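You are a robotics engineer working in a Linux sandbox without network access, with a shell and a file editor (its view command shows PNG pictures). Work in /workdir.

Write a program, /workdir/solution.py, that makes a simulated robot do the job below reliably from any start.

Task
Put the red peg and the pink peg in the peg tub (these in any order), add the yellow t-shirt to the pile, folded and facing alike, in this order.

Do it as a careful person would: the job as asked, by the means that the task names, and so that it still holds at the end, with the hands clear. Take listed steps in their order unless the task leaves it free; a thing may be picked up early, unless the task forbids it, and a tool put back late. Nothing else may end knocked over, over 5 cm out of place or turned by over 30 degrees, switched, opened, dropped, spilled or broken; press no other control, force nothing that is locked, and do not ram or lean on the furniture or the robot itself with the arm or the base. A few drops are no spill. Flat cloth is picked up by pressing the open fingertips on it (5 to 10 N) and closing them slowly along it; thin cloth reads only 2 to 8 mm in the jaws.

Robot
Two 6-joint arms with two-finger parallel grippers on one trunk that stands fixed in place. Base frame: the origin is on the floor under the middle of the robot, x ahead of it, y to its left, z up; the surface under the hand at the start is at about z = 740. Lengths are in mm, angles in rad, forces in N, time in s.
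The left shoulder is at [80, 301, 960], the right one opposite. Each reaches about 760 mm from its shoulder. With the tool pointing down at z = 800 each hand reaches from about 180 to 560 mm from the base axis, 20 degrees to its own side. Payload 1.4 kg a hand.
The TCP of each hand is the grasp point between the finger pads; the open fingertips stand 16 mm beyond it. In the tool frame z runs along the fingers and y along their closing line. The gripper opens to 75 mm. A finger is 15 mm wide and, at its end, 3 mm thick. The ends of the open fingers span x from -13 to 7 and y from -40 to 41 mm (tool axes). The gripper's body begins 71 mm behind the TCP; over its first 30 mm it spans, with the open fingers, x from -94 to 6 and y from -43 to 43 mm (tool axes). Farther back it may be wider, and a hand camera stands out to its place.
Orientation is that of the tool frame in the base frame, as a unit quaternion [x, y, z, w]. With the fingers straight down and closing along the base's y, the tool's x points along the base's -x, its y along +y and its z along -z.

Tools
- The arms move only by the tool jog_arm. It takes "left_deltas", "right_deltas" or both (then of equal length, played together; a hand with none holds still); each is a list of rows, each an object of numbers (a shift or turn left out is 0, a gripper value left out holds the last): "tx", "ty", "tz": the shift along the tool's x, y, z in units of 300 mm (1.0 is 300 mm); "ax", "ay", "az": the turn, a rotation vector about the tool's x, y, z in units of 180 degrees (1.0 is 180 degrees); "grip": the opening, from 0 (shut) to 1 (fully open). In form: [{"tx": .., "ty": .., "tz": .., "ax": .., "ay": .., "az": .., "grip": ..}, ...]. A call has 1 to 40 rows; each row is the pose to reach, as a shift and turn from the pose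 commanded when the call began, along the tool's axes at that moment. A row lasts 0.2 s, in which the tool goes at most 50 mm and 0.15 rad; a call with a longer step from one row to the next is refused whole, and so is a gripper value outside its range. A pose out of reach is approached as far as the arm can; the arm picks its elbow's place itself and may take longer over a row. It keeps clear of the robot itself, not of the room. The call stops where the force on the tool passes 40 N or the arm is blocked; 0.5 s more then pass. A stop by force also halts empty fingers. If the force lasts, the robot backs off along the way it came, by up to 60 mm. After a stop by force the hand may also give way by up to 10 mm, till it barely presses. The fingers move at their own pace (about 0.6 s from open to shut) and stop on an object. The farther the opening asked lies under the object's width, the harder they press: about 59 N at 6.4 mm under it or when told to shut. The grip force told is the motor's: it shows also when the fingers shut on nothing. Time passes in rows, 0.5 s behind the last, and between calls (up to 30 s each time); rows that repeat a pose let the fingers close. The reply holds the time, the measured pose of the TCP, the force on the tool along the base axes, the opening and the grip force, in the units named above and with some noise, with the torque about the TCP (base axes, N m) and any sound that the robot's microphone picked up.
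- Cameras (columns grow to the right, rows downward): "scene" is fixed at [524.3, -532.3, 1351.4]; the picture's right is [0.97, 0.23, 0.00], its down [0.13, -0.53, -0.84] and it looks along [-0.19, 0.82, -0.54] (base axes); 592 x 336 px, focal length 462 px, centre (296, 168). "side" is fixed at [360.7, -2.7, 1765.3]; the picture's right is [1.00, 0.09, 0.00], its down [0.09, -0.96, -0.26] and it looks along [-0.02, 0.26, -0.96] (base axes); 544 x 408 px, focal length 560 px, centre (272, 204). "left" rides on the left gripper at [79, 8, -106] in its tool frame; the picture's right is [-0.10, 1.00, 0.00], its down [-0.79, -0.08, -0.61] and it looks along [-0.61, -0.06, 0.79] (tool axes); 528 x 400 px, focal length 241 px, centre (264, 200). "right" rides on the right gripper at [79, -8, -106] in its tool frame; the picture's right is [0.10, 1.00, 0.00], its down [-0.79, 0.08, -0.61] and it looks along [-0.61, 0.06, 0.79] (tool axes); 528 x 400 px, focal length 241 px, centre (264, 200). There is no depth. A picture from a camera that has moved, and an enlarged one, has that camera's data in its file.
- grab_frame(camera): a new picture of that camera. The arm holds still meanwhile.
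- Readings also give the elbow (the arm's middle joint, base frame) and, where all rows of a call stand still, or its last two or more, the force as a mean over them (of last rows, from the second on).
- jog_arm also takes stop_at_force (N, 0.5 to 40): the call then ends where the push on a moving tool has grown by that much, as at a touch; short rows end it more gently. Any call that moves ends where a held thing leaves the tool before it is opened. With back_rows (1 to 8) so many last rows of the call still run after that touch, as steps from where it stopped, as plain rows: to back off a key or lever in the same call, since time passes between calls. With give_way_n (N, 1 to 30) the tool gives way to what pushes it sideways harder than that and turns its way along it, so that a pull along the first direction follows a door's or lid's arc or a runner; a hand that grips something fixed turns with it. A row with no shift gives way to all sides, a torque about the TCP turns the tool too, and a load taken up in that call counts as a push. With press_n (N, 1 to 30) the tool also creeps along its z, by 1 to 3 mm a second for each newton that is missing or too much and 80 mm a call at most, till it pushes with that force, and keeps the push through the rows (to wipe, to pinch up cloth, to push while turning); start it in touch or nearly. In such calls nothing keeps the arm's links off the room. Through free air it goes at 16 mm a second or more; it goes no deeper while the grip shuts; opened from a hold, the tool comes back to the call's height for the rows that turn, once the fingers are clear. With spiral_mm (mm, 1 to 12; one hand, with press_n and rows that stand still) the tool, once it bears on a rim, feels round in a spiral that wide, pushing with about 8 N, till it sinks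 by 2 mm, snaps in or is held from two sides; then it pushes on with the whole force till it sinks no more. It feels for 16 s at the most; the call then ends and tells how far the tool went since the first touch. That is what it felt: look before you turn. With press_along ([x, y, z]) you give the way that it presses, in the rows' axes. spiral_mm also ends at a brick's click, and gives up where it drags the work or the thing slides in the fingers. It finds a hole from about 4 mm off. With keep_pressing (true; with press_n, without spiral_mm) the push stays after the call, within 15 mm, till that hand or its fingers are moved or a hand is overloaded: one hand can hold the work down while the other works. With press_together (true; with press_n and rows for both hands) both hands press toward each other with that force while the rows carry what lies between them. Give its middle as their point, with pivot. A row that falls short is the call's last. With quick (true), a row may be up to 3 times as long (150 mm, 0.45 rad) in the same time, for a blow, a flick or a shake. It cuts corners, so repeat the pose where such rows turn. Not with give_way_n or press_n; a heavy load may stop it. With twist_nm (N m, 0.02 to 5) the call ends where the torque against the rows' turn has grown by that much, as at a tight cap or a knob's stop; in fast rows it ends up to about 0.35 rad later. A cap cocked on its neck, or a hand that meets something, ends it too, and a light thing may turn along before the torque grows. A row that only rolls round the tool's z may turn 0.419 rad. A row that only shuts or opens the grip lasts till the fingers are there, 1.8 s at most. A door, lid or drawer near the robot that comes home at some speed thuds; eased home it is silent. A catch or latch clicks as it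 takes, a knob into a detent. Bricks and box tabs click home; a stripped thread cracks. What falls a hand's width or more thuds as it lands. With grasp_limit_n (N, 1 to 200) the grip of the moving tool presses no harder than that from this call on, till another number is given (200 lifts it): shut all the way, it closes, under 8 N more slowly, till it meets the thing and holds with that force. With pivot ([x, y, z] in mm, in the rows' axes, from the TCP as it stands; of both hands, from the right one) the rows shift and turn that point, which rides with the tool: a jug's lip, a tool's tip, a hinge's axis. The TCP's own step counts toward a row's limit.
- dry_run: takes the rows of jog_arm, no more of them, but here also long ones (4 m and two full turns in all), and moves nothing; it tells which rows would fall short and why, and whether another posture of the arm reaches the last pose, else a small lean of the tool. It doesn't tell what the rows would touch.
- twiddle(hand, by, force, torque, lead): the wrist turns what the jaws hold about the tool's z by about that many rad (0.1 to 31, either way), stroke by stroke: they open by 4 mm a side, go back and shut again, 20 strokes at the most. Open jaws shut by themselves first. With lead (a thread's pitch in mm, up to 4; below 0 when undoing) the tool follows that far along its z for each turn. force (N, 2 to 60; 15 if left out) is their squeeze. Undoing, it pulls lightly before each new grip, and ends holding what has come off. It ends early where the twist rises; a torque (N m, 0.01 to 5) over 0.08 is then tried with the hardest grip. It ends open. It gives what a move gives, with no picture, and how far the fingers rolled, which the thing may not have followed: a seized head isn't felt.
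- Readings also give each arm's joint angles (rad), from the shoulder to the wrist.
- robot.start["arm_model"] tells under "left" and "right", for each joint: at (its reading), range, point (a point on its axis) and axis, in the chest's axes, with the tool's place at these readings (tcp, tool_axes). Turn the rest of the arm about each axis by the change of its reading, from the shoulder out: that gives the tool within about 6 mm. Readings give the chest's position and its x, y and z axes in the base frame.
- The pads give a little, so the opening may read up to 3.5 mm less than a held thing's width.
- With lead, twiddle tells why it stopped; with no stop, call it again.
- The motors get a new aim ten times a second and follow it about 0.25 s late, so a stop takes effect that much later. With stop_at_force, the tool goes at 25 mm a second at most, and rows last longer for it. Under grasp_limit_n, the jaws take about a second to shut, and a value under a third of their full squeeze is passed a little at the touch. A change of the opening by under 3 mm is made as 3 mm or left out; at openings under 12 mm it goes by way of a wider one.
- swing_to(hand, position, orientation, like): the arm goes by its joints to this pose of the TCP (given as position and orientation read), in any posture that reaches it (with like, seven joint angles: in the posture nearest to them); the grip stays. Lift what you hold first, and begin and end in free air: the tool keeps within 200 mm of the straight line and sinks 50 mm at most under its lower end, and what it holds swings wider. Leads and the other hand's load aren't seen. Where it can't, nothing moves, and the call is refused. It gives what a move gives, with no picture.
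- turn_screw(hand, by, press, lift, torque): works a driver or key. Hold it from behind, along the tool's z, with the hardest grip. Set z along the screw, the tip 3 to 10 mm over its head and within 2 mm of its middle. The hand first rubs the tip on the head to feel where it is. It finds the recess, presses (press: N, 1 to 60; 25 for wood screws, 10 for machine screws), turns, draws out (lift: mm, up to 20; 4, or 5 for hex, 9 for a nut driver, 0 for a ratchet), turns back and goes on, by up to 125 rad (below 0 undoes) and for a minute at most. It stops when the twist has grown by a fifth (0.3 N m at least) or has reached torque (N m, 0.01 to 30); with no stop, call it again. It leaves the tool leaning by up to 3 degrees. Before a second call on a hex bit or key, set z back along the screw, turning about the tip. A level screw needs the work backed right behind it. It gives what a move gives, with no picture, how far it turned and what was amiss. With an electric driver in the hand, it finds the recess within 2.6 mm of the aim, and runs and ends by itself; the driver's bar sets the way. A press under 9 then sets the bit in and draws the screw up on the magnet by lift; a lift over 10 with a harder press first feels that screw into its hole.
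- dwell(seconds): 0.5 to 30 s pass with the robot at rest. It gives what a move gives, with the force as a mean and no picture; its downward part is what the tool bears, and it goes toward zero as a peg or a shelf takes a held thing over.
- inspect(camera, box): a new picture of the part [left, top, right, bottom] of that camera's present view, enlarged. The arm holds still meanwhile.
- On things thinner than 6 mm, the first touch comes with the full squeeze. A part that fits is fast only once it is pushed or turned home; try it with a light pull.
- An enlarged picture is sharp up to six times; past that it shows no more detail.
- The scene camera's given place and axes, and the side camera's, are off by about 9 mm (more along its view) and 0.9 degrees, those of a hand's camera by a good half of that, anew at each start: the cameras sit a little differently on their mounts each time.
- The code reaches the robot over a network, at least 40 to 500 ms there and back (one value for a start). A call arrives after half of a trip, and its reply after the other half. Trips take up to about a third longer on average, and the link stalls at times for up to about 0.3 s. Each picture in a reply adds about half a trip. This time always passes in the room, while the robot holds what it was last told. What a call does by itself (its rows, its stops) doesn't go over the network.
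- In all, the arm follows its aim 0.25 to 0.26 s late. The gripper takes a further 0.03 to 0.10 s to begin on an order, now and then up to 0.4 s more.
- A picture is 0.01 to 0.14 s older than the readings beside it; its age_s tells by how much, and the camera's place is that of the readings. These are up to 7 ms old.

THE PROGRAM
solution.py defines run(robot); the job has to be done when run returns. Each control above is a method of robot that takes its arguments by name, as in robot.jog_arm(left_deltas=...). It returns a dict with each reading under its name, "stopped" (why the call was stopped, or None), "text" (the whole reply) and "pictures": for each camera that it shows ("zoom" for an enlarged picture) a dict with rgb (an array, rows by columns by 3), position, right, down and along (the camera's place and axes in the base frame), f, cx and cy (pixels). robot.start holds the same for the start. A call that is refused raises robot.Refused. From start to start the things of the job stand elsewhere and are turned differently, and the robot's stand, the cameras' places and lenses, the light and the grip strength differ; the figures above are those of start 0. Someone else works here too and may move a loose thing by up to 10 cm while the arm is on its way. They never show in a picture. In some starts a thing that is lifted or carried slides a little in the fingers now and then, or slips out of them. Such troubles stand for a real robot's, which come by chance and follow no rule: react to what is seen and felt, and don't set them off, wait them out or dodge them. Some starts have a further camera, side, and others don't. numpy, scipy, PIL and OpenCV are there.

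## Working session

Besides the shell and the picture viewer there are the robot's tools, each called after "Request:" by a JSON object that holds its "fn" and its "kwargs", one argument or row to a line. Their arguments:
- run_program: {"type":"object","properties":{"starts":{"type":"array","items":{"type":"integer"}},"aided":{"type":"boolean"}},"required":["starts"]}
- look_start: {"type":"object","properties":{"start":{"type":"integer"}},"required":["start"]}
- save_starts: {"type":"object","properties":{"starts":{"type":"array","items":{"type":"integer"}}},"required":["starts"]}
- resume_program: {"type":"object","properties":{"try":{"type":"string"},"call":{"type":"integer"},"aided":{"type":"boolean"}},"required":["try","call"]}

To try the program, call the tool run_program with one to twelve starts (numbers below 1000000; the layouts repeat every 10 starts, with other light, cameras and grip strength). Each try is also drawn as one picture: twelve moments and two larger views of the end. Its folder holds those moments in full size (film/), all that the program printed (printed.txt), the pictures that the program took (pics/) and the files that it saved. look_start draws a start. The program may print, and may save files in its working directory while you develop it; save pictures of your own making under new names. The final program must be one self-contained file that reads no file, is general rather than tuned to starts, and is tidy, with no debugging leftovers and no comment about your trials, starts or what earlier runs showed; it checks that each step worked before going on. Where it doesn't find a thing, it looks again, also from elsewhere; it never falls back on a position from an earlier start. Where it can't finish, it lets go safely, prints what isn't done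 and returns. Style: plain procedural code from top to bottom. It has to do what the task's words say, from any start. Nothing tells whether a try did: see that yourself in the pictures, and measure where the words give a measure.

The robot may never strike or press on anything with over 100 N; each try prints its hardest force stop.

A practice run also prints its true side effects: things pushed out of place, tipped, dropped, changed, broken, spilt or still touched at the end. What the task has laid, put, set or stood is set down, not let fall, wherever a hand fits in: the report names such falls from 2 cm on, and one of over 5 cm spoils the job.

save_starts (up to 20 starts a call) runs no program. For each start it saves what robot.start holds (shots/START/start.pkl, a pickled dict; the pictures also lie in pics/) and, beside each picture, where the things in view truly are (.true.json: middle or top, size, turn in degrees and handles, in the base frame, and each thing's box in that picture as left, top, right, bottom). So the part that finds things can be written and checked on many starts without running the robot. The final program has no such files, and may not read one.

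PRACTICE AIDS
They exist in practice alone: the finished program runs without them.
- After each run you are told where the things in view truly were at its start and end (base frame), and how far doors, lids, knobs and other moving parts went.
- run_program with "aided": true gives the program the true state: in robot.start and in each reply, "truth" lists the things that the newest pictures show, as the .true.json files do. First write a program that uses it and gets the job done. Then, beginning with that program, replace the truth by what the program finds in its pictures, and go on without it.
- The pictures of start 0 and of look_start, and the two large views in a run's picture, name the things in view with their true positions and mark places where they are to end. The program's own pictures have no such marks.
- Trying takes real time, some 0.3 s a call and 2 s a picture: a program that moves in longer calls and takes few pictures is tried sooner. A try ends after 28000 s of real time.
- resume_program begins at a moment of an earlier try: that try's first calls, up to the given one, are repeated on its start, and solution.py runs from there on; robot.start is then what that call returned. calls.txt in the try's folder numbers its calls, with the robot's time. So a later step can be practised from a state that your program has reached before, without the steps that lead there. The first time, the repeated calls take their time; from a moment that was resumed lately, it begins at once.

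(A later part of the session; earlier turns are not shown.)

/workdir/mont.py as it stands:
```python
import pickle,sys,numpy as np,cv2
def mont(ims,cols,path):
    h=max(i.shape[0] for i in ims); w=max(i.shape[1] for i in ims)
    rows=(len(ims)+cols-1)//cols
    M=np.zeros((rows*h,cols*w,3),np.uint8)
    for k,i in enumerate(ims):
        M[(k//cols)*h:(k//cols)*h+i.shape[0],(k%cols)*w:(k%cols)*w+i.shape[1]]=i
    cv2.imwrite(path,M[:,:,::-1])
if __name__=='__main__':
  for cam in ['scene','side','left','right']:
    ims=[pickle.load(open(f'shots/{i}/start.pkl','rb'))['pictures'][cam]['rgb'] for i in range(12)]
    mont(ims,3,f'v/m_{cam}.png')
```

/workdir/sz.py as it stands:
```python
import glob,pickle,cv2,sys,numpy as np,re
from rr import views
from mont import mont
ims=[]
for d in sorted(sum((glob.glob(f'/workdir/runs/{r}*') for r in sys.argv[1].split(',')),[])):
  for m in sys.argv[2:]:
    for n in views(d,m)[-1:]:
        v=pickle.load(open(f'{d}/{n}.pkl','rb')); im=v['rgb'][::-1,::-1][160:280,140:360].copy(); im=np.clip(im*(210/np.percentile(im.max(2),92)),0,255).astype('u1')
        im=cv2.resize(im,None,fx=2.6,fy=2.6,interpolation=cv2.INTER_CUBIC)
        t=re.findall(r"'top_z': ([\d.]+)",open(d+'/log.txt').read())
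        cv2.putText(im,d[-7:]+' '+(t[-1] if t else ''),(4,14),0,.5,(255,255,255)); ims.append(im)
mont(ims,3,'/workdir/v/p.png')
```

Request:
{"fn": "run_program", "kwargs": {
  "starts": [50,51,52,53,54,55,56,57,58,59,60,61],
  "aided": true
}}

```text
start 50: the program ran to its end; ended at 368 s after 188 calls; force stops 0; side effects: none; picture: runs/031_start50/film.png
truly, at the start (base frame, mm): red peg middle [286.0, 262.0, 748.0], turned -32.0 degrees; peg tub middle [622.0, 402.0, 757.0], turned -75.0 degrees; pink peg middle [454.0, 266.0, 748.0], turned -16.0 degrees; yellow t-shirt middle [491.0, 50.0, 742.0], its own corners (two of the hem, then the upper outer ends) [[259.0, -117.0, 742.0], [260.0, 216.0, 742.0], [606.0, 302.0, 743.0], [606.0, -203.0, 743.0]], the middle of its top edge [694.0, 50.0, 742.0], 100% lying open; folded blue t-shirt middle [376.0, 452.0, 771.0], turned -88.0 degrees; folded white t-shirt middle [374.0, 456.0, 750.0], turned -91.0 degrees; side panel middle [285.0, -345.0, 768.0], turned -90.0 degrees; side panel middle [337.0, -345.0, 768.0], turned -90.0 degrees; green roof middle [425.0, -341.0, 750.0], turned -90.0 degrees
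truly, at the end (base frame, mm): red peg middle [647.0, 408.0, 752.0], turned 108.0 degrees; peg tub middle [622.0, 402.0, 757.0], turned -75.0 degrees; pink peg middle [615.0, 404.0, 752.0], turned 103.0 degrees; yellow t-shirt middle [368.0, 466.0, 794.0], its own corners (two of the hem, then the upper outer ends) [[468.0, 491.0, 783.0], [450.0, 408.0, 794.0], [401.0, 523.0, 806.0], [394.0, 545.0, 793.0]], the middle of its top edge [480.0, 476.0, 786.0], 27% lying open; side panel middle [285.0, -345.0, 768.0], turned -90.0 degrees; side panel middle [337.0, -345.0, 768.0], turned -90.0 degrees; folded blue t-shirt middle [375.0, 448.0, 771.0], turned -87.0 degrees; folded white t-shirt middle [380.0, 449.0, 750.0], turned -87.0 degrees; long bench middle [295.0, -500.0, 749.0], turned -90.0 degrees; green roof middle [425.0, -341.0, 750.0], turned -90.0 degrees; long bench middle [295.0, -615.0, 749.0], turned -90.0 degrees; floor board middle [548.0, -445.0, 779.0], turned -90.0 degrees; driver seat middle [295.0, -710.0, 757.0], turned -90.0 degrees

start 51: the program ran to its end; ended at 394 s after 207 calls; force stops 0; side effects: none; picture: runs/031_start51/film.png
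truly, at the start (base frame, mm): red peg middle [249.0, 363.0, 748.0], turned 19.0 degrees; peg tub middle [612.0, 552.0, 757.0], turned 76.0 degrees; pink peg middle [386.0, 326.0, 748.0], turned 36.0 degrees; yellow t-shirt middle [441.0, 100.0, 742.0], its own corners (two of the hem, then the upper outer ends) [[210.0, -67.0, 742.0], [210.0, 266.0, 742.0], [556.0, 352.0, 743.0], [556.0, -152.0, 743.0]], the middle of its top edge [644.0, 100.0, 742.0], 100% lying open; folded blue t-shirt middle [377.0, 548.0, 771.0], turned -101.0 degrees; folded white t-shirt middle [376.0, 548.0, 750.0], turned -104.0 degrees; side panel middle [287.0, -295.0, 768.0], turned -90.0 degrees; side panel middle [235.0, -295.0, 768.0], turned -90.0 degrees; green roof middle [375.0, -291.0, 750.0], turned -90.0 degrees
truly, at the end (base frame, mm): red peg middle [631.0, 557.0, 752.0], turned 82.0 degrees; peg tub middle [617.0, 553.0, 757.0], turned 77.0 degrees; pink peg middle [610.0, 554.0, 752.0], turned 76.0 degrees; yellow t-shirt middle [367.0, 565.0, 794.0], its own corners (two of the hem, then the upper outer ends) [[459.0, 592.0, 783.0], [470.0, 523.0, 793.0], [407.0, 622.0, 804.0], [401.0, 646.0, 801.0]], the middle of its top edge [481.0, 565.0, 784.0], 28% lying open; side panel middle [287.0, -295.0, 768.0], turned -90.0 degrees; side panel middle [235.0, -295.0, 768.0], turned -90.0 degrees; long bench middle [245.0, -450.0, 749.0], turned -90.0 degrees; green roof middle [375.0, -291.0, 750.0], turned -90.0 degrees; folded blue t-shirt middle [378.0, 544.0, 771.0], turned -93.0 degrees; folded white t-shirt middle [379.0, 540.0, 750.0], turned -94.0 degrees; long bench middle [245.0, -565.0, 749.0], turned -90.0 degrees; floor board middle [498.0, -395.0, 779.0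], turned -90.0 degrees; driver seat middle [245.0, -660.0, 757.0], turned -90.0 degrees; leaflet middle [644.0, -560.0, 873.0], turned -90.0 degrees

start 52: the program ran to its end; ended at 402 s after 195 calls; force stops 0; side effects: none; picture: runs/031_start52/film.png
truly, at the start (base frame, mm): red peg middle [305.0, 283.0, 748.0], turned 0.0 degrees; peg tub middle [717.0, 515.0, 757.0], turned -89.0 degrees; pink peg middle [313.0, 244.0, 748.0], turned -3.0 degrees; yellow t-shirt middle [491.0, 50.0, 742.0], its own corners (two of the hem, then the upper outer ends) [[259.0, -117.0, 742.0], [260.0, 216.0, 742.0], [606.0, 302.0, 743.0], [606.0, -203.0, 743.0]], the middle of its top edge [694.0, 50.0, 742.0], 100% lying open; folded blue t-shirt middle [401.0, 462.0, 771.0], turned -86.0 degrees; folded white t-shirt middle [402.0, 468.0, 750.0], turned -89.0 degrees; side panel middle [285.0, -345.0, 768.0], turned -90.0 degrees; side panel middle [337.0, -345.0, 768.0], turned -90.0 degrees; green roof middle [425.0, -341.0, 750.0], turned -90.0 degrees
truly, at the end (base frame, mm): red peg middle [725.0, 519.0, 752.0], turned 107.0 degrees; peg tub middle [707.0, 513.0, 757.0], turned -86.0 degrees; pink peg middle [704.0, 514.0, 752.0], turned 102.0 degrees; yellow t-shirt middle [381.0, 459.0, 793.0], its own corners (two of the hem, then the upper outer ends) [[476.0, 501.0, 784.0], [471.0, 413.0, 795.0], [411.0, 511.0, 804.0], [394.0, 541.0, 801.0]], the middle of its top edge [491.0, 481.0, 785.0], 28% lying open; side panel middle [285.0, -345.0, 768.0], turned -90.0 degrees; side panel middle [337.0, -345.0, 768.0], turned -90.0 degrees; folded blue t-shirt middle [401.0, 457.0, 771.0], turned -85.0 degrees; folded white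 t-shirt middle [402.0, 462.0, 750.0], turned -85.0 degrees; long bench middle [295.0, -500.0, 749.0], turned -90.0 degrees; green roof middle [425.0, -341.0, 750.0], turned -90.0 degrees; long bench middle [295.0, -615.0, 749.0], turned -90.0 degrees; floor board middle [548.0, -445.0, 779.0], turned -90.0 degrees; driver seat middle [295.0, -710.0, 757.0], turned -90.0 degrees; windscreen frame middle [295.0, -765.0, 768.0], turned -90.0 degrees

start 53: the program ran to its end; ended at 463 s after 199 calls; force stops 0; side effects: none; picture: runs/031_start53/film.png
truly, at the start (base frame, mm): red peg middle [311.0, 307.0, 748.0], turned 2.0 degrees; peg tub middle [645.0, 447.0, 757.0], turned 120.0 degrees; pink peg middle [416.0, 334.0, 748.0], turned -7.0 degrees; yellow t-shirt middle [491.0, 100.0, 742.0], its own corners (two of the hem, then the upper outer ends) [[259.0, -67.0, 742.0], [260.0, 266.0, 742.0], [606.0, 352.0, 743.0], [606.0, -153.0, 743.0]], the middle of its top edge [694.0, 100.0, 742.0], 100% lying open; folded blue t-shirt middle [384.0, 492.0, 771.0], turned -82.0 degrees; folded white t-shirt middle [384.0, 500.0, 750.0], turned -84.0 degrees; side panel middle [285.0, -295.0, 768.0], turned -90.0 degrees; side panel middle [337.0, -295.0, 768.0], turned -90.0 degrees; green roof middle [425.0, -291.0, 750.0], turned -90.0 degrees
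truly, at the end (base frame, mm): red peg middle [661.0, 456.0, 752.0], turned 119.0 degrees; peg tub middle [641.0, 445.0, 757.0], turned 120.0 degrees; pink peg middle [636.0, 443.0, 752.0], turned 120.0 degrees; yellow t-shirt middle [374.0, 493.0, 793.0], its own corners (two of the hem, then the upper outer ends) [[451.0, 502.0, 783.0], [463.0, 439.0, 793.0], [404.0, 547.0, 801.0], [397.0, 576.0, 799.0]], the middle of its top edge [492.0, 504.0, 783.0], 28% lying open; side panel middle [285.0, -295.0, 768.0], turned -90.0 degrees; side panel middle [337.0, -295.0, 768.0], turned -90.0 degrees; long bench middle [295.0, -450.0, 749.0], turned -90.0 degrees; folded blue t-shirt middle [388.0, 487.0, 771.0], turned -80.0 degrees; folded white t-shirt middle [388.0, 494.0, 750.0], turned -80.0 degrees; green roof middle [425.0, -291.0, 750.0], turned -90.0 degrees; long bench middle [295.0, -565.0, 749.0], turned -90.0 degrees; floor board middle [548.0, -395.0, 779.0], turned -90.0 degrees; driver seat middle [295.0, -660.0, 757.0], turned -90.0 degrees; windscreen frame middle [295.0, -715.0, 768.0], turned -90.0 degrees

start 54: the program ran to its end; ended at 405 s after 197 calls; force stops 0; side effects: none; picture: runs/031_start54/film.png
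truly, at the start (base frame, mm): red peg middle [295.0, 330.0, 748.0], turned 8.0 degrees; peg tub middle [663.0, 443.0, 757.0], turned 142.0 degrees; pink peg middle [411.0, 286.0, 748.0], turned -7.0 degrees; yellow t-shirt middle [491.0, 100.0, 742.0], its own corners (two of the hem, then the upper outer ends) [[259.0, -67.0, 742.0], [260.0, 266.0, 742.0], [606.0, 352.0, 743.0], [606.0, -153.0, 743.0]], the middle of its top edge [694.0, 100.0, 742.0], 100% lying open; folded blue t-shirt middle [403.0, 480.0, 771.0], turned -81.0 degrees; folded white t-shirt middle [403.0, 489.0, 750.0], turned -84.0 degrees; side panel middle [285.0, -295.0, 768.0], turned -90.0 degrees; side panel middle [337.0, -295.0, 768.0], turned -90.0 degrees; green roof middle [425.0, -291.0, 750.0], turned -90.0 degrees
truly, at the end (base frame, mm): red peg middle [671.0, 463.0, 752.0], turned -36.0 degrees; peg tub middle [662.0, 442.0, 757.0], turned 141.0 degrees; pink peg middle [655.0, 440.0, 752.0], turned -35.0 degrees; yellow t-shirt middle [395.0, 488.0, 794.0], its own corners (two of the hem, then the upper outer ends) [[494.0, 548.0, 784.0], [500.0, 480.0, 795.0], [414.0, 547.0, 803.0], [391.0, 553.0, 790.0]], the middle of its top edge [501.0, 518.0, 787.0], 26% lying open; side panel middle [285.0, -295.0, 768.0], turned -90.0 degrees; side panel middle [337.0, -295.0, 768.0], turned -90.0 degrees; long bench middle [295.0, -450.0, 749.0], turned -90.0 degrees; folded blue t-shirt middle [406.0, 474.0, 771.0], turned -80.0 degrees; folded white t-shirt middle [408.0, 478.0, 750.0], turned -81.0 degrees; green roof middle [425.0, -291.0, 750.0], turned -90.0 degrees; long bench middle [295.0, -565.0, 749.0], turned -90.0 degrees; driver seat middle [295.0, -660.0,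 757.0], turned -90.0 degrees; floor board middle [548.0, -395.0, 779.0], turned -90.0 degrees; windscreen frame middle [295.0, -715.0, 768.0], turned -90.0 degrees

start 55: the program ran to its end; ended at 435 s after 197 calls; force stops 0; side effects: none; picture: runs/031_start55/film.png
truly, at the start (base frame, mm): red peg middle [303.0, 308.0, 748.0], turned 7.0 degrees; peg tub middle [664.0, 557.0, 757.0], turned -90.0 degrees; pink peg middle [409.0, 339.0, 748.0], turned 17.0 degrees; yellow t-shirt middle [491.0, 100.0, 742.0], its own corners (two of the hem, then the upper outer ends) [[259.0, -67.0, 742.0], [260.0, 266.0, 742.0], [606.0, 352.0, 743.0], [606.0, -153.0, 743.0]], the middle of its top edge [694.0, 100.0, 742.0], 100% lying open; folded blue t-shirt middle [373.0, 487.0, 771.0], turned -89.0 degrees; folded white t-shirt middle [371.0, 490.0, 750.0], turned -91.0 degrees; side panel middle [285.0, -295.0, 768.0], turned -90.0 degrees; side panel middle [337.0, -295.0, 768.0], turned -90.0 degrees; green roof middle [425.0, -291.0, 750.0], turned -90.0 degrees
truly, at the end (base frame, mm): red peg middle [670.0, 560.0, 752.0], turned 94.0 degrees; peg tub middle [655.0, 554.0, 757.0], turned -88.0 degrees; pink peg middle [631.0, 553.0, 753.0], turned 92.0 degrees; yellow t-shirt middle [361.0, 489.0, 793.0], its own corners (two of the hem, then the upper outer ends) [[443.0, 518.0, 783.0], [441.0, 447.0, 794.0], [390.0, 539.0, 804.0], [380.0, 572.0, 804.0]], the middle of its top edge [476.0, 494.0, 783.0], 28% lying open; side panel middle [285.0, -295.0, 768.0], turned -90.0 degrees; side panel middle [337.0, -295.0, 768.0], turned -90.0 degrees; long bench middle [295.0, -450.0, 749.0], turned -90.0 degrees; folded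 blue t-shirt middle [375.0, 481.0, 771.0], turned -88.0 degrees; folded white t-shirt middle [376.0, 484.0, 750.0], turned -88.0 degrees; green roof middle [425.0, -291.0, 750.0], turned -90.0 degrees; long bench middle [295.0, -565.0, 749.0], turned -90.0 degrees; floor board middle [548.0, -395.0, 779.0], turned -90.0 degrees; driver seat middle [295.0, -660.0, 757.0], turned -90.0 degrees; windscreen frame middle [295.0, -715.0, 768.0], turned -90.0 degrees

start 56: the program ran to its end; ended at 387 s after 198 calls; force stops 0; side effects: none; picture: runs/031_start56/film.png
truly, at the start (base frame, mm): red peg middle [276.0, 341.0, 748.0], turned -11.0 degrees; peg tub middle [609.0, 493.0, 757.0], turned -164.0 degrees; pink peg middle [375.0, 341.0, 748.0], turned 0.0 degrees; yellow t-shirt middle [441.0, 150.0, 742.0], its own corners (two of the hem, then the upper outer ends) [[210.0, -17.0, 742.0], [210.0, 316.0, 742.0], [556.0, 402.0, 743.0], [556.0, -103.0, 743.0]], the middle of its top edge [644.0, 150.0, 742.0], 100% lying open; folded blue t-shirt middle [351.0, 541.0, 771.0], turned -90.0 degrees; folded white t-shirt middle [349.0, 543.0, 750.0], turned -93.0 degrees; side panel middle [287.0, -245.0, 768.0], turned -90.0 degrees; side panel middle [235.0, -245.0, 768.0], turned -90.0 degrees; green roof middle [375.0, -241.0, 750.0], turned -90.0 degrees
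truly, at the end (base frame, mm): red peg middle [606.0, 511.0, 752.0], turned 13.0 degrees; peg tub middle [613.0, 493.0, 757.0], turned -164.0 degrees; pink peg middle [606.0, 487.0, 753.0], turned 14.0 degrees; yellow t-shirt middle [335.0, 536.0, 794.0], its own corners (two of the hem, then the upper outer ends) [[415.0, 550.0, 783.0], [402.0, 453.0, 796.0], [371.0, 594.0, 809.0], [381.0, 602.0, 789.0]], the middle of its top edge [450.0, 547.0, 783.0], 29% lying open; long bench middle [245.0, -400.0, 749.0], turned -90.0 degrees; side panel middle [287.0, -245.0, 768.0], turned -90.0 degrees; side panel middle [235.0, -245.0, 768.0], turned -90.0 degrees; long bench middle [245.0, -515.0, 749.0], turned -90.0 degrees; folded blue t-shirt middle [351.0, 537.0, 771.0], turned -87.0 degrees; green roof middle [375.0, -241.0, 750.0], turned -90.0 degrees; folded white t-shirt middle [353.0, 539.0, 750.0], turned -88.0 degrees; floor board middle [498.0, -345.0, 779.0], turned -90.0 degrees; driver seat middle [245.0, -610.0, 757.0], turned -90.0 degrees; windscreen frame middle [245.0, -665.0, 768.0], turned -90.0 degrees; leaflet middle [643.0, -510.0, 873.0], turned -90.0 degrees

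start 57: the program ran to its end; ended at 377 s after 188 calls; force stops 0; side effects: none; picture: runs/031_start57/film.png
truly, at the start (base frame, mm): red peg middle [326.0, 288.0, 748.0], turned -3.0 degrees; peg tub middle [620.0, 589.0, 757.0], turned 71.0 degrees; pink peg middle [446.0, 307.0, 748.0], turned 21.0 degrees; yellow t-shirt middle [491.0, 100.0, 742.0], its own corners (two of the hem, then the upper outer ends) [[259.0, -67.0, 742.0], [260.0, 266.0, 742.0], [606.0, 352.0, 743.0], [606.0, -153.0, 743.0]], the middle of its top edge [694.0, 100.0, 742.0], 100% lying open; folded blue t-shirt middle [386.0, 492.0, 771.0], turned -81.0 degrees; folded white t-shirt middle [385.0, 501.0, 750.0], turned -83.0 degrees; side panel middle [285.0, -295.0, 768.0], turned -90.0 degrees; side panel middle [337.0, -295.0, 768.0], turned -90.0 degrees; green roof middle [425.0, -291.0, 750.0], turned -90.0 degrees
truly, at the end (base frame, mm): red peg middle [636.0, 572.0, 752.0], turned 66.0 degrees; peg tub middle [612.0, 588.0, 757.0], turned 72.0 degrees; pink peg middle [603.0, 588.0, 752.0], turned 69.0 degrees; yellow t-shirt middle [375.0, 497.0, 793.0], its own corners (two of the hem, then the upper outer ends) [[465.0, 541.0, 783.0], [468.0, 455.0, 794.0], [399.0, 553.0, 801.0], [383.0, 576.0, 791.0]], the middle of its top edge [480.0, 530.0, 789.0], 28% lying open; side panel middle [285.0, -295.0, 768.0], turned -90.0 degrees; side panel middle [337.0, -295.0, 768.0], turned -90.0 degrees; long bench middle [295.0, -450.0, 749.0], turned -90.0 degrees; folded blue t-shirt middle [392.0, 486.0, 771.0], turned -79.0 degrees; green roof middle [425.0, -291.0, 750.0], turned -90.0 degrees; folded white t-shirt middle [393.0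, 487.0, 750.0], turned -81.0 degrees; long bench middle [295.0, -565.0, 749.0], turned -90.0 degrees; floor board middle [548.0, -395.0, 779.0], turned -90.0 degrees; driver seat middle [295.0, -660.0, 757.0], turned -90.0 degrees; windscreen frame middle [295.0, -715.0, 768.0], turned -90.0 degrees

start 58: the program ran to its end; ended at 463 s after 207 calls; force stops 0; side effects: none; picture: runs/031_start58/film.png
truly, at the start (base frame, mm): red peg middle [283.0, 376.0, 748.0], turned -16.0 degrees; peg tub middle [704.0, 443.0, 757.0], turned -6.0 degrees; pink peg middle [418.0, 365.0, 748.0], turned 5.0 degrees; yellow t-shirt middle [491.0, 150.0, 742.0], its own corners (two of the hem, then the upper outer ends) [[260.0, -17.0, 742.0], [260.0, 316.0, 742.0], [606.0, 402.0, 743.0], [606.0, -103.0, 743.0]], the middle of its top edge [694.0, 150.0, 742.0], 100% lying open; folded blue t-shirt middle [397.0, 542.0, 771.0], turned -76.0 degrees; folded white t-shirt middle [396.0, 551.0, 750.0], turned -78.0 degrees; side panel middle [285.0, -245.0, 768.0], turned -90.0 degrees; side panel middle [337.0, -245.0, 768.0], turned -90.0 degrees; green roof middle [425.0, -241.0, 750.0], turned -90.0 degrees
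truly, at the end (base frame, mm): red peg middle [716.0, 458.0, 752.0], turned -37.0 degrees; peg tub middle [715.0, 449.0, 757.0], turned -8.0 degrees; pink peg middle [701.0, 445.0, 752.0], turned -28.0 degrees; yellow t-shirt middle [370.0, 563.0, 796.0], its own corners (two of the hem, then the upper outer ends) [[452.0, 607.0, 788.0], [370.0, 616.0, 802.0], [418.0, 611.0, 808.0], [376.0, 640.0, 804.0]], the middle of its top edge [484.0, 596.0, 783.0], 27% lying open; long bench middle [295.0, -400.0, 749.0], turned -90.0 degrees; side panel middle [285.0, -245.0, 768.0], turned -90.0 degrees; side panel middle [337.0, -245.0, 768.0], turned -90.0 degrees; long bench middle [295.0, -515.0, 749.0], turned -90.0 degrees; green roof middle [425.0, -241.0, 750.0], turned -90.0 degrees; folded blue t-shirt middle [407.0, 538.0, 771.0], turned -73.0 degrees; folded white t-shirt middle [406.0, 538.0, 750.0], turned -74.0 degrees; driver seat middle [295.0, -610.0, 757.0], turned -90.0 degrees; floor board middle [548.0, -345.0, 779.0], turned -90.0 degrees; windscreen frame middle [295.0, -665.0, 768.0], turned -90.0 degrees

start 59: the program ran to its end; ended at 384 s after 195 calls; force stops 0; side effects: none; picture: runs/031_start59/film.png
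truly, at the start (base frame, mm): red peg middle [277.0, 243.0, 748.0], turned -9.0 degrees; peg tub middle [656.0, 547.0, 757.0], turned 112.0 degrees; pink peg middle [338.0, 290.0, 748.0], turned 0.0 degrees; yellow t-shirt middle [491.0, 50.0, 742.0], its own corners (two of the hem, then the upper outer ends) [[259.0, -117.0, 742.0], [260.0, 216.0, 742.0], [606.0, 302.0, 743.0], [606.0, -203.0, 743.0]], the middle of its top edge [694.0, 50.0, 742.0], 100% lying open; folded blue t-shirt middle [391.0, 433.0, 771.0], turned -82.0 degrees; folded white t-shirt middle [391.0, 441.0, 750.0], turned -85.0 degrees; dish rack middle [-200.0, 768.0, 973.0], turned 0.0 degrees; side panel middle [337.0, -345.0, 768.0], turned -90.0 degrees
truly, at the end (base frame, mm): red peg middle [666.0, 557.0, 752.0], turned 116.0 degrees; peg tub middle [652.0, 546.0, 757.0], turned 113.0 degrees; pink peg middle [642.0, 550.0, 752.0], turned 113.0 degrees; yellow t-shirt middle [391.0, 431.0, 795.0], its own corners (two of the hem, then the upper outer ends) [[484.0, 485.0, 783.0], [493.0, 409.0, 791.0], [429.0, 485.0, 801.0], [407.0, 509.0, 808.0]], the middle of its top edge [501.0, 438.0, 786.0], 27% lying open; side panel middle [285.0, -345.0, 768.0], turned -90.0 degrees; side panel middle [337.0, -345.0, 768.0], turned -90.0 degrees; folded blue t-shirt middle [396.0, 426.0, 771.0], turned -80.0 degrees; folded white t-shirt middle [396.0, 432.0, 750.0], turned -81.0 degrees; long bench middle [295.0, -500.0, 749.0], turned -90.0 degrees; green roof middle [425.0, -341.0, 750.0], turned -90.0 degrees; long bench middle [295.0, -615.0, 749.0], turned -90.0 degrees; floor board middle [548.0, -445.0, 779.0], turned -90.0 degrees; driver seat middle [295.0, -710.0, 757.0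], turned -90.0 degrees

start 60: the program ran to its end; ended at 398 s after 188 calls; force stops 0; side effects: none; picture: runs/031_start60/film.png
truly, at the start (base frame, mm): red peg middle [286.0, 262.0, 748.0], turned -32.0 degrees; peg tub middle [622.0, 402.0, 757.0], turned -75.0 degrees; pink peg middle [454.0, 266.0, 748.0], turned -16.0 degrees; yellow t-shirt middle [491.0, 50.0, 742.0], its own corners (two of the hem, then the upper outer ends) [[259.0, -117.0, 742.0], [260.0, 216.0, 742.0], [606.0, 302.0, 743.0], [606.0, -203.0, 743.0]], the middle of its top edge [694.0, 50.0, 742.0], 100% lying open; folded blue t-shirt middle [376.0, 452.0, 771.0], turned -88.0 degrees; folded white t-shirt middle [374.0, 456.0, 750.0], turned -91.0 degrees; side panel middle [285.0, -345.0, 768.0], turned -90.0 degrees; side panel middle [337.0, -345.0, 768.0], turned -90.0 degrees; green roof middle [425.0, -341.0, 750.0], turned -90.0 degrees
truly, at the end (base frame, mm): red peg middle [638.0, 405.0, 752.0], turned 106.0 degrees; peg tub middle [622.0, 402.0, 757.0], turned -75.0 degrees; pink peg middle [620.0, 402.0, 752.0], turned 100.0 degrees; yellow t-shirt middle [364.0, 455.0, 794.0], its own corners (two of the hem, then the upper outer ends) [[449.0, 479.0, 784.0], [472.0, 432.0, 787.0], [394.0, 504.0, 804.0], [378.0, 530.0, 802.0]], the middle of its top edge [479.0, 470.0, 783.0], 28% lying open; side panel middle [285.0, -345.0, 768.0], turned -90.0 degrees; side panel middle [337.0, -345.0, 768.0], turned -90.0 degrees; folded blue t-shirt middle [381.0, 445.0, 771.0], turned -85.0 degrees; folded white t-shirt middle [381.0, 449.0, 750.0], turned -86.0 degrees; long bench middle [295.0, -500.0, 749.0], turned -90.0 degrees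; green roof middle [425.0, -341.0, 750.0], turned -90.0 degrees; long bench middle [295.0, -615.0, 749.0], turned -90.0 degrees; floor board middle [548.0, -445.0, 779.0], turned -90.0 degrees; driver seat middle [295.0, -710.0, 757.0], turned -90.0 degrees

start 61: the program ran to its end; ended at 391 s after 196 calls; force stops 0; side effects: none; picture: runs/031_start61/film.png
truly, at the start (base frame, mm): red peg middle [249.0, 363.0, 748.0], turned 19.0 degrees; peg tub middle [612.0, 552.0, 757.0], turned 76.0 degrees; pink peg middle [387.0, 326.0, 748.0], turned 36.0 degrees; yellow t-shirt middle [441.0, 100.0, 742.0], its own corners (two of the hem, then the upper outer ends) [[209.0, -67.0, 742.0], [210.0, 266.0, 742.0], [556.0, 352.0, 743.0], [556.0, -153.0, 743.0]], the middle of its top edge [644.0, 100.0, 742.0], 100% lying open; folded blue t-shirt middle [378.0, 548.0, 771.0], turned -101.0 degrees; folded white t-shirt middle [376.0, 548.0, 750.0], turned -104.0 degrees; side panel middle [287.0, -295.0, 768.0], turned -90.0 degrees; side panel middle [235.0, -295.0, 768.0], turned -90.0 degrees; green roof middle [375.0, -291.0, 750.0], turned -90.0 degrees
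truly, at the end (base frame, mm): red peg middle [631.0, 553.0, 752.0], turned 83.0 degrees; peg tub middle [615.0, 552.0, 757.0], turned 78.0 degrees; pink peg middle [609.0, 550.0, 752.0], turned 77.0 degrees; yellow t-shirt middle [364.0, 568.0, 793.0], its own corners (two of the hem, then the upper outer ends) [[445.0, 574.0, 783.0], [452.0, 483.0, 796.0], [398.0, 614.0, 801.0], [401.0, 646.0, 801.0]], the middle of its top edge [478.0, 564.0, 783.0], 28% lying open; side panel middle [287.0, -295.0, 768.0], turned -90.0 degrees; side panel middle [235.0, -295.0, 768.0], turned -90.0 degrees; long bench middle [245.0, -450.0, 749.0], turned -90.0 degrees; green roof middle [375.0, -291.0, 750.0], turned -90.0 degrees; folded blue t-shirt middle [381.0, 543.0, 771.0], turned -93.0 degrees; long bench middle [245.0, -565.0, 749.0], turned -90.0 degrees; folded white t-shirt middle [378.0, 541.0, 750.0], turned -93.0 degrees; floor board middle [498.0, -395.0, 779.0], turned -90.0 degrees; driver seat middle [245.0, -660.0, 757.0], turned -90.0 degrees; leaflet middle [643.0, -560.0, 873.0], turned -90.0 degrees
```

```bash
cd /workdir; cat > sm.sh <<'EOF'
for d in runs/$1_start*; do echo "== $d $(grep -E '^holds \[|^MISSED' $d/log.txt | sed 's/holds //' | tr '\n' ' ')"; grep -E "^(placed|Done|Not done|Stopped|Traceback|TELL (laid|end))" $d/log.txt | cut -c1-170;  grep -E "force|blocked" $d/log.txt | grep -v "^{" | head -3 | cut -c1-200; done
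EOF
sh sm.sh 031; grep -h "TELL bundle" runs/031*/log.txt | cut -c1-20 | tr '\n' ' '; python3 sz.py 031 sideview; cp v/p.png v/p1.png; python3 rr.py 6 1.15 -165,165,-160,160,797 031 placed
```

```text
== runs/031_start50 [1.8, 2.1] [1.8, 3.3] [2.7, 2.1] [6.0, 5.4] 
TELL laid 830.0 neck [106.  12.] centre [-6.  7.] corners [[-94, -73], [83, -92], [95, 99], [-113, 85]] ends [[95, 28], [73, -53], [29, 62], [23, 85]] 0.27
placed [ 9. -4.  2.  1.]
Done.
TELL end 817.0 neck [106.  22.] centre [-6. 18.] corners [[-99, -59], [83, -85], [102, 104], [-112, 99]] ends [[95, 38], [73, -44], [30, 74], [24, 96]] 0.27
== runs/031_start51 [3.3, 2.4] [2.4, 3.3] [2.4, 2.6] [7.9, 5.1] 
TELL laid 827.0 neck [101.  13.] centre [-12.   7.] corners [[-95, -81], [92, -75], [89, 101], [-119, 83]] ends [[79, 38], [94, -34], [26, 65], [18, 89]] 0.27
placed [ -1. -11.   5.   3.]
Done.
TELL end 817.0 neck [102.  26.] centre [-12.  20.] corners [[-95, -77], [75, -82], [88, 115], [-120, 97]] ends [[78, 52], [93, -16], [25, 79], [18, 103]] 0.28
== runs/031_start52 [2.4, 2.7] [2.4, 3.6] [3.7, 2.6] [5.4, 7.3] 
TELL laid 818.0 neck [94. 13.] centre [-18.  -3.] corners [[-91, -108], [87, -91], [75, 99], [-129, 62]] ends [[79, 32], [70, -54], [14, 46], [0, 78]] 0.27
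placed [ -7. -15.  -7.  -2.]
Done.
TELL end 818.0 neck [92. 16.] centre [-20.   4.] corners [[-103, -100], [83, -89], [76, 103], [-128, 71]] ends [[79, 37], [66, -50], [15, 53], [0, 84]] 0.28
== runs/031_start53 [2.1, 2.3] [1.8, 2.3] [2.5, 3.3] [3.2, 2.4] [8.2, 6.7] 
TELL laid 830.0 neck [105.  -4.] centre [-12.   2.] corners [[-97, -79], [91, -85], [98, 86], [-123, 86]] ends [[64, -1], [68, -63], [24, 50], [22, 79]] 0.28
placed [-3. -7.  1. -3.]
Done.
TELL end 813.0 neck [105.  -1.] centre [-13.   8.] corners [[-102, -78], [90, -84], [102, 89], [-120, 98]] ends [[65, 4], [66, -60], [26, 56], [24, 86]] 0.28
== runs/031_start54 MISSED ['right'] [1.8, 1.5] [1.8, 2.9] [2.2, 2.6] [3.5, 2.2] MISSED ['right'] [4.6, 2.2] [4.6, 7.9] 
TELL laid 838.0 neck [101.  18.] centre [-8.  7.] corners [[-93, -71], [88, -80], [89, 106], [-117, 73]] ends [[99, 47], [93, -19], [19, 61], [-2, 70]] 0.25
placed [ 6. -8.  6.  6.]
Done.
TELL end 822.0 neck [101.  27.] centre [-8. 16.] corners [[-95, -70], [86, -76], [89, 114], [-116, 84]] ends [[100, 58], [94, -10], [21, 71], [-1, 80]] 0.26
== runs/031_start55 MISSED ['left'] [1.2, 2.4] [3.2, 2.4] [2.4, 3.2] [3.6, 2.0] [6.0, 4.0] 
TELL laid 829.0 neck [102.  -1.] centre [-12.  -1.] corners [[-89, -92], [93, -84], [85, 98], [-127, 71]] ends [[70, 25], [68, -44], [18, 48], [9, 82]] 0.28
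placed [ -4. -11.  -3.   0.]
Done.
TELL end 819.0 neck [101.   9.] centre [-14.   8.] corners [[-90, -91], [93, -75], [83, 107], [-128, 81]] ends [[69, 35], [65, -36], [17, 57], [8, 91]] 0.28
== runs/031_start56 [3.1, 2.1] [1.8, 2.9] [2.6, 2.1] MISSED ['left'] [2.9, 4.4] [8.1, 4.4] 
TELL laid 827.0 neck [100.   4.] centre [-15.  -1.] corners [[-88, -94], [95, -76], [81, 100], [-130, 72]] ends [[64, 8], [44, -84], [23, 55], [34, 61]] 0.28
placed [ -6. -13. -10.  -1.]
Done.
TELL end 816.0 neck [99.  5.] centre [-16.  -0.] corners [[-98, -100], [95, -77], [80, 101], [-130, 75]] ends [[65, 10], [47, -87], [23, 56], [33, 63]] 0.29
== runs/031_start57 [1.9, 2.2] [2.6, 3.2] [3.5, 2.7] [5.1, 6.6] 
TELL laid 824.0 neck [95. 16.] centre [-14.   2.] corners [[-96, -92], [91, -91], [79, 101], [-126, 74]] ends [[82, 29], [70, -55], [19, 53], [8, 79]] 0.27
placed [ -4. -14.   2.   4.]
Done.
TELL end 812.0 neck [95. 26.] centre [-15.  14.] corners [[-100, -88], [91, -81], [80, 111], [-126, 87]] ends [[82, 40], [69, -45], [20, 64], [8, 90]] 0.28
== runs/031_start58 MISSED ['left'] [0.9, 2.0] [2.3, 2.0] [2.6, 2.9] [3.2, 2.3] [4.3, 6.1] 
TELL laid 826.0 neck [92. 22.] centre [-27.  23.] corners [[-98, -77], [91, -70], [81, 110], [-134, 81]] ends [[63, 44], [-13, 74], [33, 56], [-1, 95]] 0.27
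placed [-14. -18.   9.  13.]
Done.
TELL end 825.0 neck [91. 33.] centre [-28.  35.] corners [[-98, -70], [86, -60], [82, 118], [-134, 94]] ends [[63, 53], [-13, 85], [32, 67], [0, 107]] 0.27
== runs/031_start59 [2.0, 2.6] [2.6, 2.9] [3.2, 2.0] MISSED ['left'] [4.1, 3.8] [6.4, 3.8] 
TELL laid 828.0 neck [105.  -7.] centre [-4.  2.] corners [[-92, -76], [89, -96], [91, 101], [-109, 71]] ends [[96, 41], [94, -34], [42, 49], [23, 78]] 0.27
placed [11. -5. -4.  2.]
Done.
TELL end 817.0 neck [105.  -6.] centre [-4.  6.] corners [[-102, -65], [88, -95], [93, 102], [-106, 77]] ends [[97, 43], [93, -34], [43, 52], [25, 80]] 0.27
== runs/031_start60 [1.6, 1.9] [2.5, 2.8] [2.8, 2.8] [4.7, 6.2] 
TELL laid 837.0 neck [99. 14.] centre [-16.   3.] corners [[-87, -85], [98, -75], [80, 101], [-128, 72]] ends [[70, 23], [91, -25], [16, 50], [1, 76]] 0.27
placed [-8. -9.  0.  4.]
Done.
TELL end 815.0 neck [100.  16.] centre [-16.  11.] corners [[-96, -83], [95, -75], [85, 106], [-125, 87]] ends [[71, 28], [90, -21], [18, 58], [4, 85]] 0.28
== runs/031_start61 [1.8, 2.2] [2.5, 2.2] [3.2, 2.2] [8.6, 6.1] 
TELL laid 834.0 neck [98. 15.] centre [-16.  11.] corners [[-94, -77], [94, -71], [83, 104], [-125, 88]] ends [[63, 22], [78, -68], [14, 57], [15, 90]] 0.28
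placed [ -6. -14.   6.   8.]
Done.
TELL end 816.0 neck [96. 26.] centre [-18.  24.] corners [[-101, -71], [78, -77], [83, 115], [-124, 105]] ends [[62, 34], [74, -56], [13, 72], [15, 104]] 0.28
TELL bundle 782.0 ne TELL bundle 773.0 ne TELL bundle 776.0 ne TELL bundle 779.0 ne TELL bundle 782.0 ne TELL bundle 781.0 ne TELL bundle 784.0 ne TELL bundle 777.0 ne TELL bundle 770.0 ne TELL bundle 786.0 ne TELL bundle 783.0 ne TELL bundle 788.0 ne 12
```

View /workdir/v/p.png

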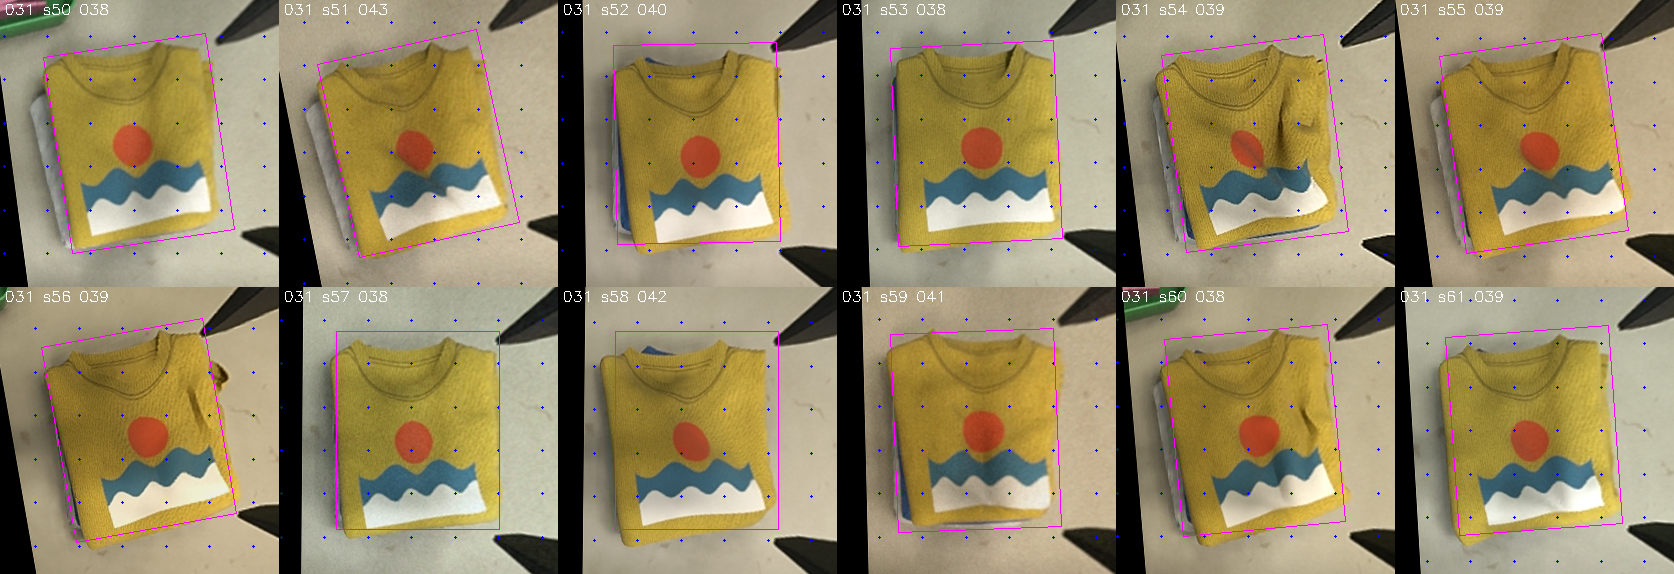

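```bash
cd /workdir; for d in runs/031_start*; do echo $d $(grep -E "^TELL (laid|pressed|end)" $d/log.txt | sed -E 's/ corners.*//; s/TELL //' | tr '\n' '|') $(grep -E "^pile" $d/log.txt); done; grep -A14 "TELL laid" runs/031_start51/log.txt | cut -c1-200; grep -B12 "TELL laid" runs/031_start58/log.txt | cut -c1-200
```

```text
runs/031_start50 laid 830.0 neck [106. 12.] centre [-6. 7.]|pressed 817.0 neck [106. 12.] centre [-6. 7.]|end 817.0 neck [106. 22.] centre [-6. 18.]| pile [426.9 244.6 8.4 222. 181.9]
runs/031_start51 laid 827.0 neck [101. 13.] centre [-12. 7.]|pressed 817.0 neck [101. 12.] centre [-12. 6.]|end 817.0 neck [102. 26.] centre [-12. 20.]| pile [410.8 219.2 12.3 222. 181.8]
runs/031_start52 laid 818.0 neck [94. 13.] centre [-18. -3.]|pressed 817.0 neck [92. 11.] centre [-18. -4.]|end 818.0 neck [92. 16.] centre [-20. 4.]| pile [422.9 245.7 1.1 221.2 180.9]
runs/031_start53 laid 830.0 neck [105. -4.] centre [-12. 2.]|pressed 814.0 neck [105. -5.] centre [-13. 0.]|end 813.0 neck [105. -1.] centre [-13. 8.]| pile [422.4 237. 2.5 223. 182.3]
runs/031_start54 laid 838.0 neck [101. 18.] centre [-8. 7.]|pressed 822.0 neck [101. 17.] centre [-9. 6.]|end 822.0 neck [101. 27.] centre [-8. 16.]| pile [427.5 249.5 7.4 221. 181.3]
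runs/031_start55 laid 829.0 neck [102. -1.] centre [-12. -1.]|pressed 819.0 neck [101. -1.] centre [-13. -2.]|end 819.0 neck [101. 9.] centre [-14. 8.]| pile [429.4 238.7 8. 221.6 181.9]
runs/031_start56 laid 827.0 neck [100. 4.] centre [-15. -1.]|pressed 816.0 neck [100. 2.] centre [-15. -2.]|end 816.0 neck [99. 5.] centre [-16. -0.]| pile [382.9 281.1 10.1 221.7 181.1]
runs/031_start57 laid 824.0 neck [95. 16.] centre [-14. 2.]|pressed 812.0 neck [94. 15.] centre [-15. 2.]|end 812.0 neck [95. 26.] centre [-15. 14.]| pile [423. 242.5 0. 221. 182. ]
runs/031_start58 laid 826.0 neck [92. 22.] centre [-27. 23.]|pressed 825.0 neck [92. 22.] centre [-27. 22.]|end 825.0 neck [91. 33.] centre [-28. 35.]| pile [426. 281.5 0. 221. 182. ]
runs/031_start59 laid 828.0 neck [105. -7.] centre [-4. 2.]|pressed 817.0 neck [105. -9.] centre [-4. 1.]|end 817.0 neck [105. -6.] centre [-4. 6.]| pile [422.5 238.7 2.4 220.5 181.3]
runs/031_start60 laid 837.0 neck [99. 14.] centre [-16. 3.]|pressed 815.0 neck [99. 13.] centre [-16. 2.]|end 815.0 neck [100. 16.] centre [-16. 11.]| pile [422.1 241.9 5.4 219.6 183.5]
runs/031_start61 laid 834.0 neck [98. 15.] centre [-16. 11.]|pressed 815.0 neck [97. 14.] centre [-18. 10.]|end 816.0 neck [96. 26.] centre [-18. 24.]| pile [400.3 227.3 4.1 222.5 182.2]
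TELL laid 827.0 neck [101.  13.] centre [-12.   7.] corners [[-95, -81], [92, -75], [89, 101], [-119, 83]] ends [[79, 38], [94, -34], [26, 65], [18, 89]] 0.27
  go:351 t=337.1 r=1333 |r [331 157 851] e[-3 -3 -9] F[-4 -5  2] w0.0 
  press_flat:1195 t=340.4 r=1372 |r [330 160 852] e[-4  0  7] F[ 1  0 -4] w0.0 
  press_flat:1195 t=344.0 r=1413 |r [377 166 851] e[ 1 -3  6] F[ 0  1 -4] w0.0 
  press_flat:1195 t=347.8 r=1452 |r [448 182 849] e[-1 -2  4] F[-1  0 -3] w0.0 
  press_flat:1197 t=349.8 r=1459 |r [453  29 884] e[0 6 4] F[-2  0 -5] w40.0 
  rest:367 t=352.9 r=1462 |r [ 271 -359  931] e[1 1 1] F[6 0 1] w40.0 
TELL pressed 817.0 neck [101.  12.] centre [-12.   6.] corners [[-94, -92], [76, -96], [89, 101], [-119, 83]] ends [[78, 38], [94, -29], [26, 65], [18, 89]] 0.28
  go:351 t=356.0 r=1467 |l [ 357  271 1020] e[ 0 -1  0] F[-7  3 -6] w75.0 
  view043_left
placed [ -1. -11.   5.   3.]
  rest:367 t=360.7 r=1472 |l [269 360 929] e[-1  0 -1] F[8 1 3] w75.0 
  go:351 t=364.6 r=1477 |r [459   9 858] e[ 2  0 -2] F[-10  -6  -2] w40.0 
  view044_right
sideview
  settle:335 t=365.2 r=1202 |l [498 133 761] e[0 2 1] F[-8  2 -2] w42.9 
  press_down:850 t=367.6 r=1242 |r [324 140 745] e[-1  3  3] F[-1 -1 10] w43.2 |l [499 132 743] e[2 1 1] F[ 2  0 10] w42.9 
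  pinch:881 t=369.7 r=1288 |r [342 126 748] e[1 5 5] F[ 2 10  1] w6.1 |l [491 115 744] e[5 2 3] F[10  0  2] w4.3 
holds [4.3, 6.1]
holds {'right': array([ 31.35645058, -20.89220513]), 'left': array([179.94319714, -29.34034343])}
  carry:897 t=376.2 r=1467 |r [350 417 946] e[ -1   0 -11] F[1 0 2] w3.5 |l [499 414 947] e[ 0  0 -2] F[0 1 3] w4.1 
  carry:897 t=381.1 r=1565 |r [353 221 802] e[2 2 2] F[1 1 5] w3.5 |l [500 216 800] e[0 0 0] F[1 1 4] w4.1 
  lay_on_pile:1184 t=384.5 r=1610 |r [355  95 877] e[ 4 10  7] F[ 0 -1 -5] w22.3 
  rest:367 t=388.0 r=1657 |r [ 271 -358  930] e[1 2 0] F[-7  3 -3] w22.3 
  lay_on_pile:1182 t=390.5 r=1687 |l [499 214 798] e[-1 -3 -2] F[-14   9   1] w4.1 
  lay_on_pile:1184 t=393.8 r=1709 |l [507  83 879] e[7 1 9] F[ 2  0 -3] w22.0 
  rest:367 t=396.8 r=1712 |l [270 363 932] e[0 3 2] F[6 1 2] w22.0 
TELL laid 826.0 neck [92. 22.] centre [-27.  23.] corners [[-98, -77], [91, -70], [81, 110], [-134, 81]] ends [[63, 44], [-13, 74], [33, 56], [-1, 95]] 0.27
```

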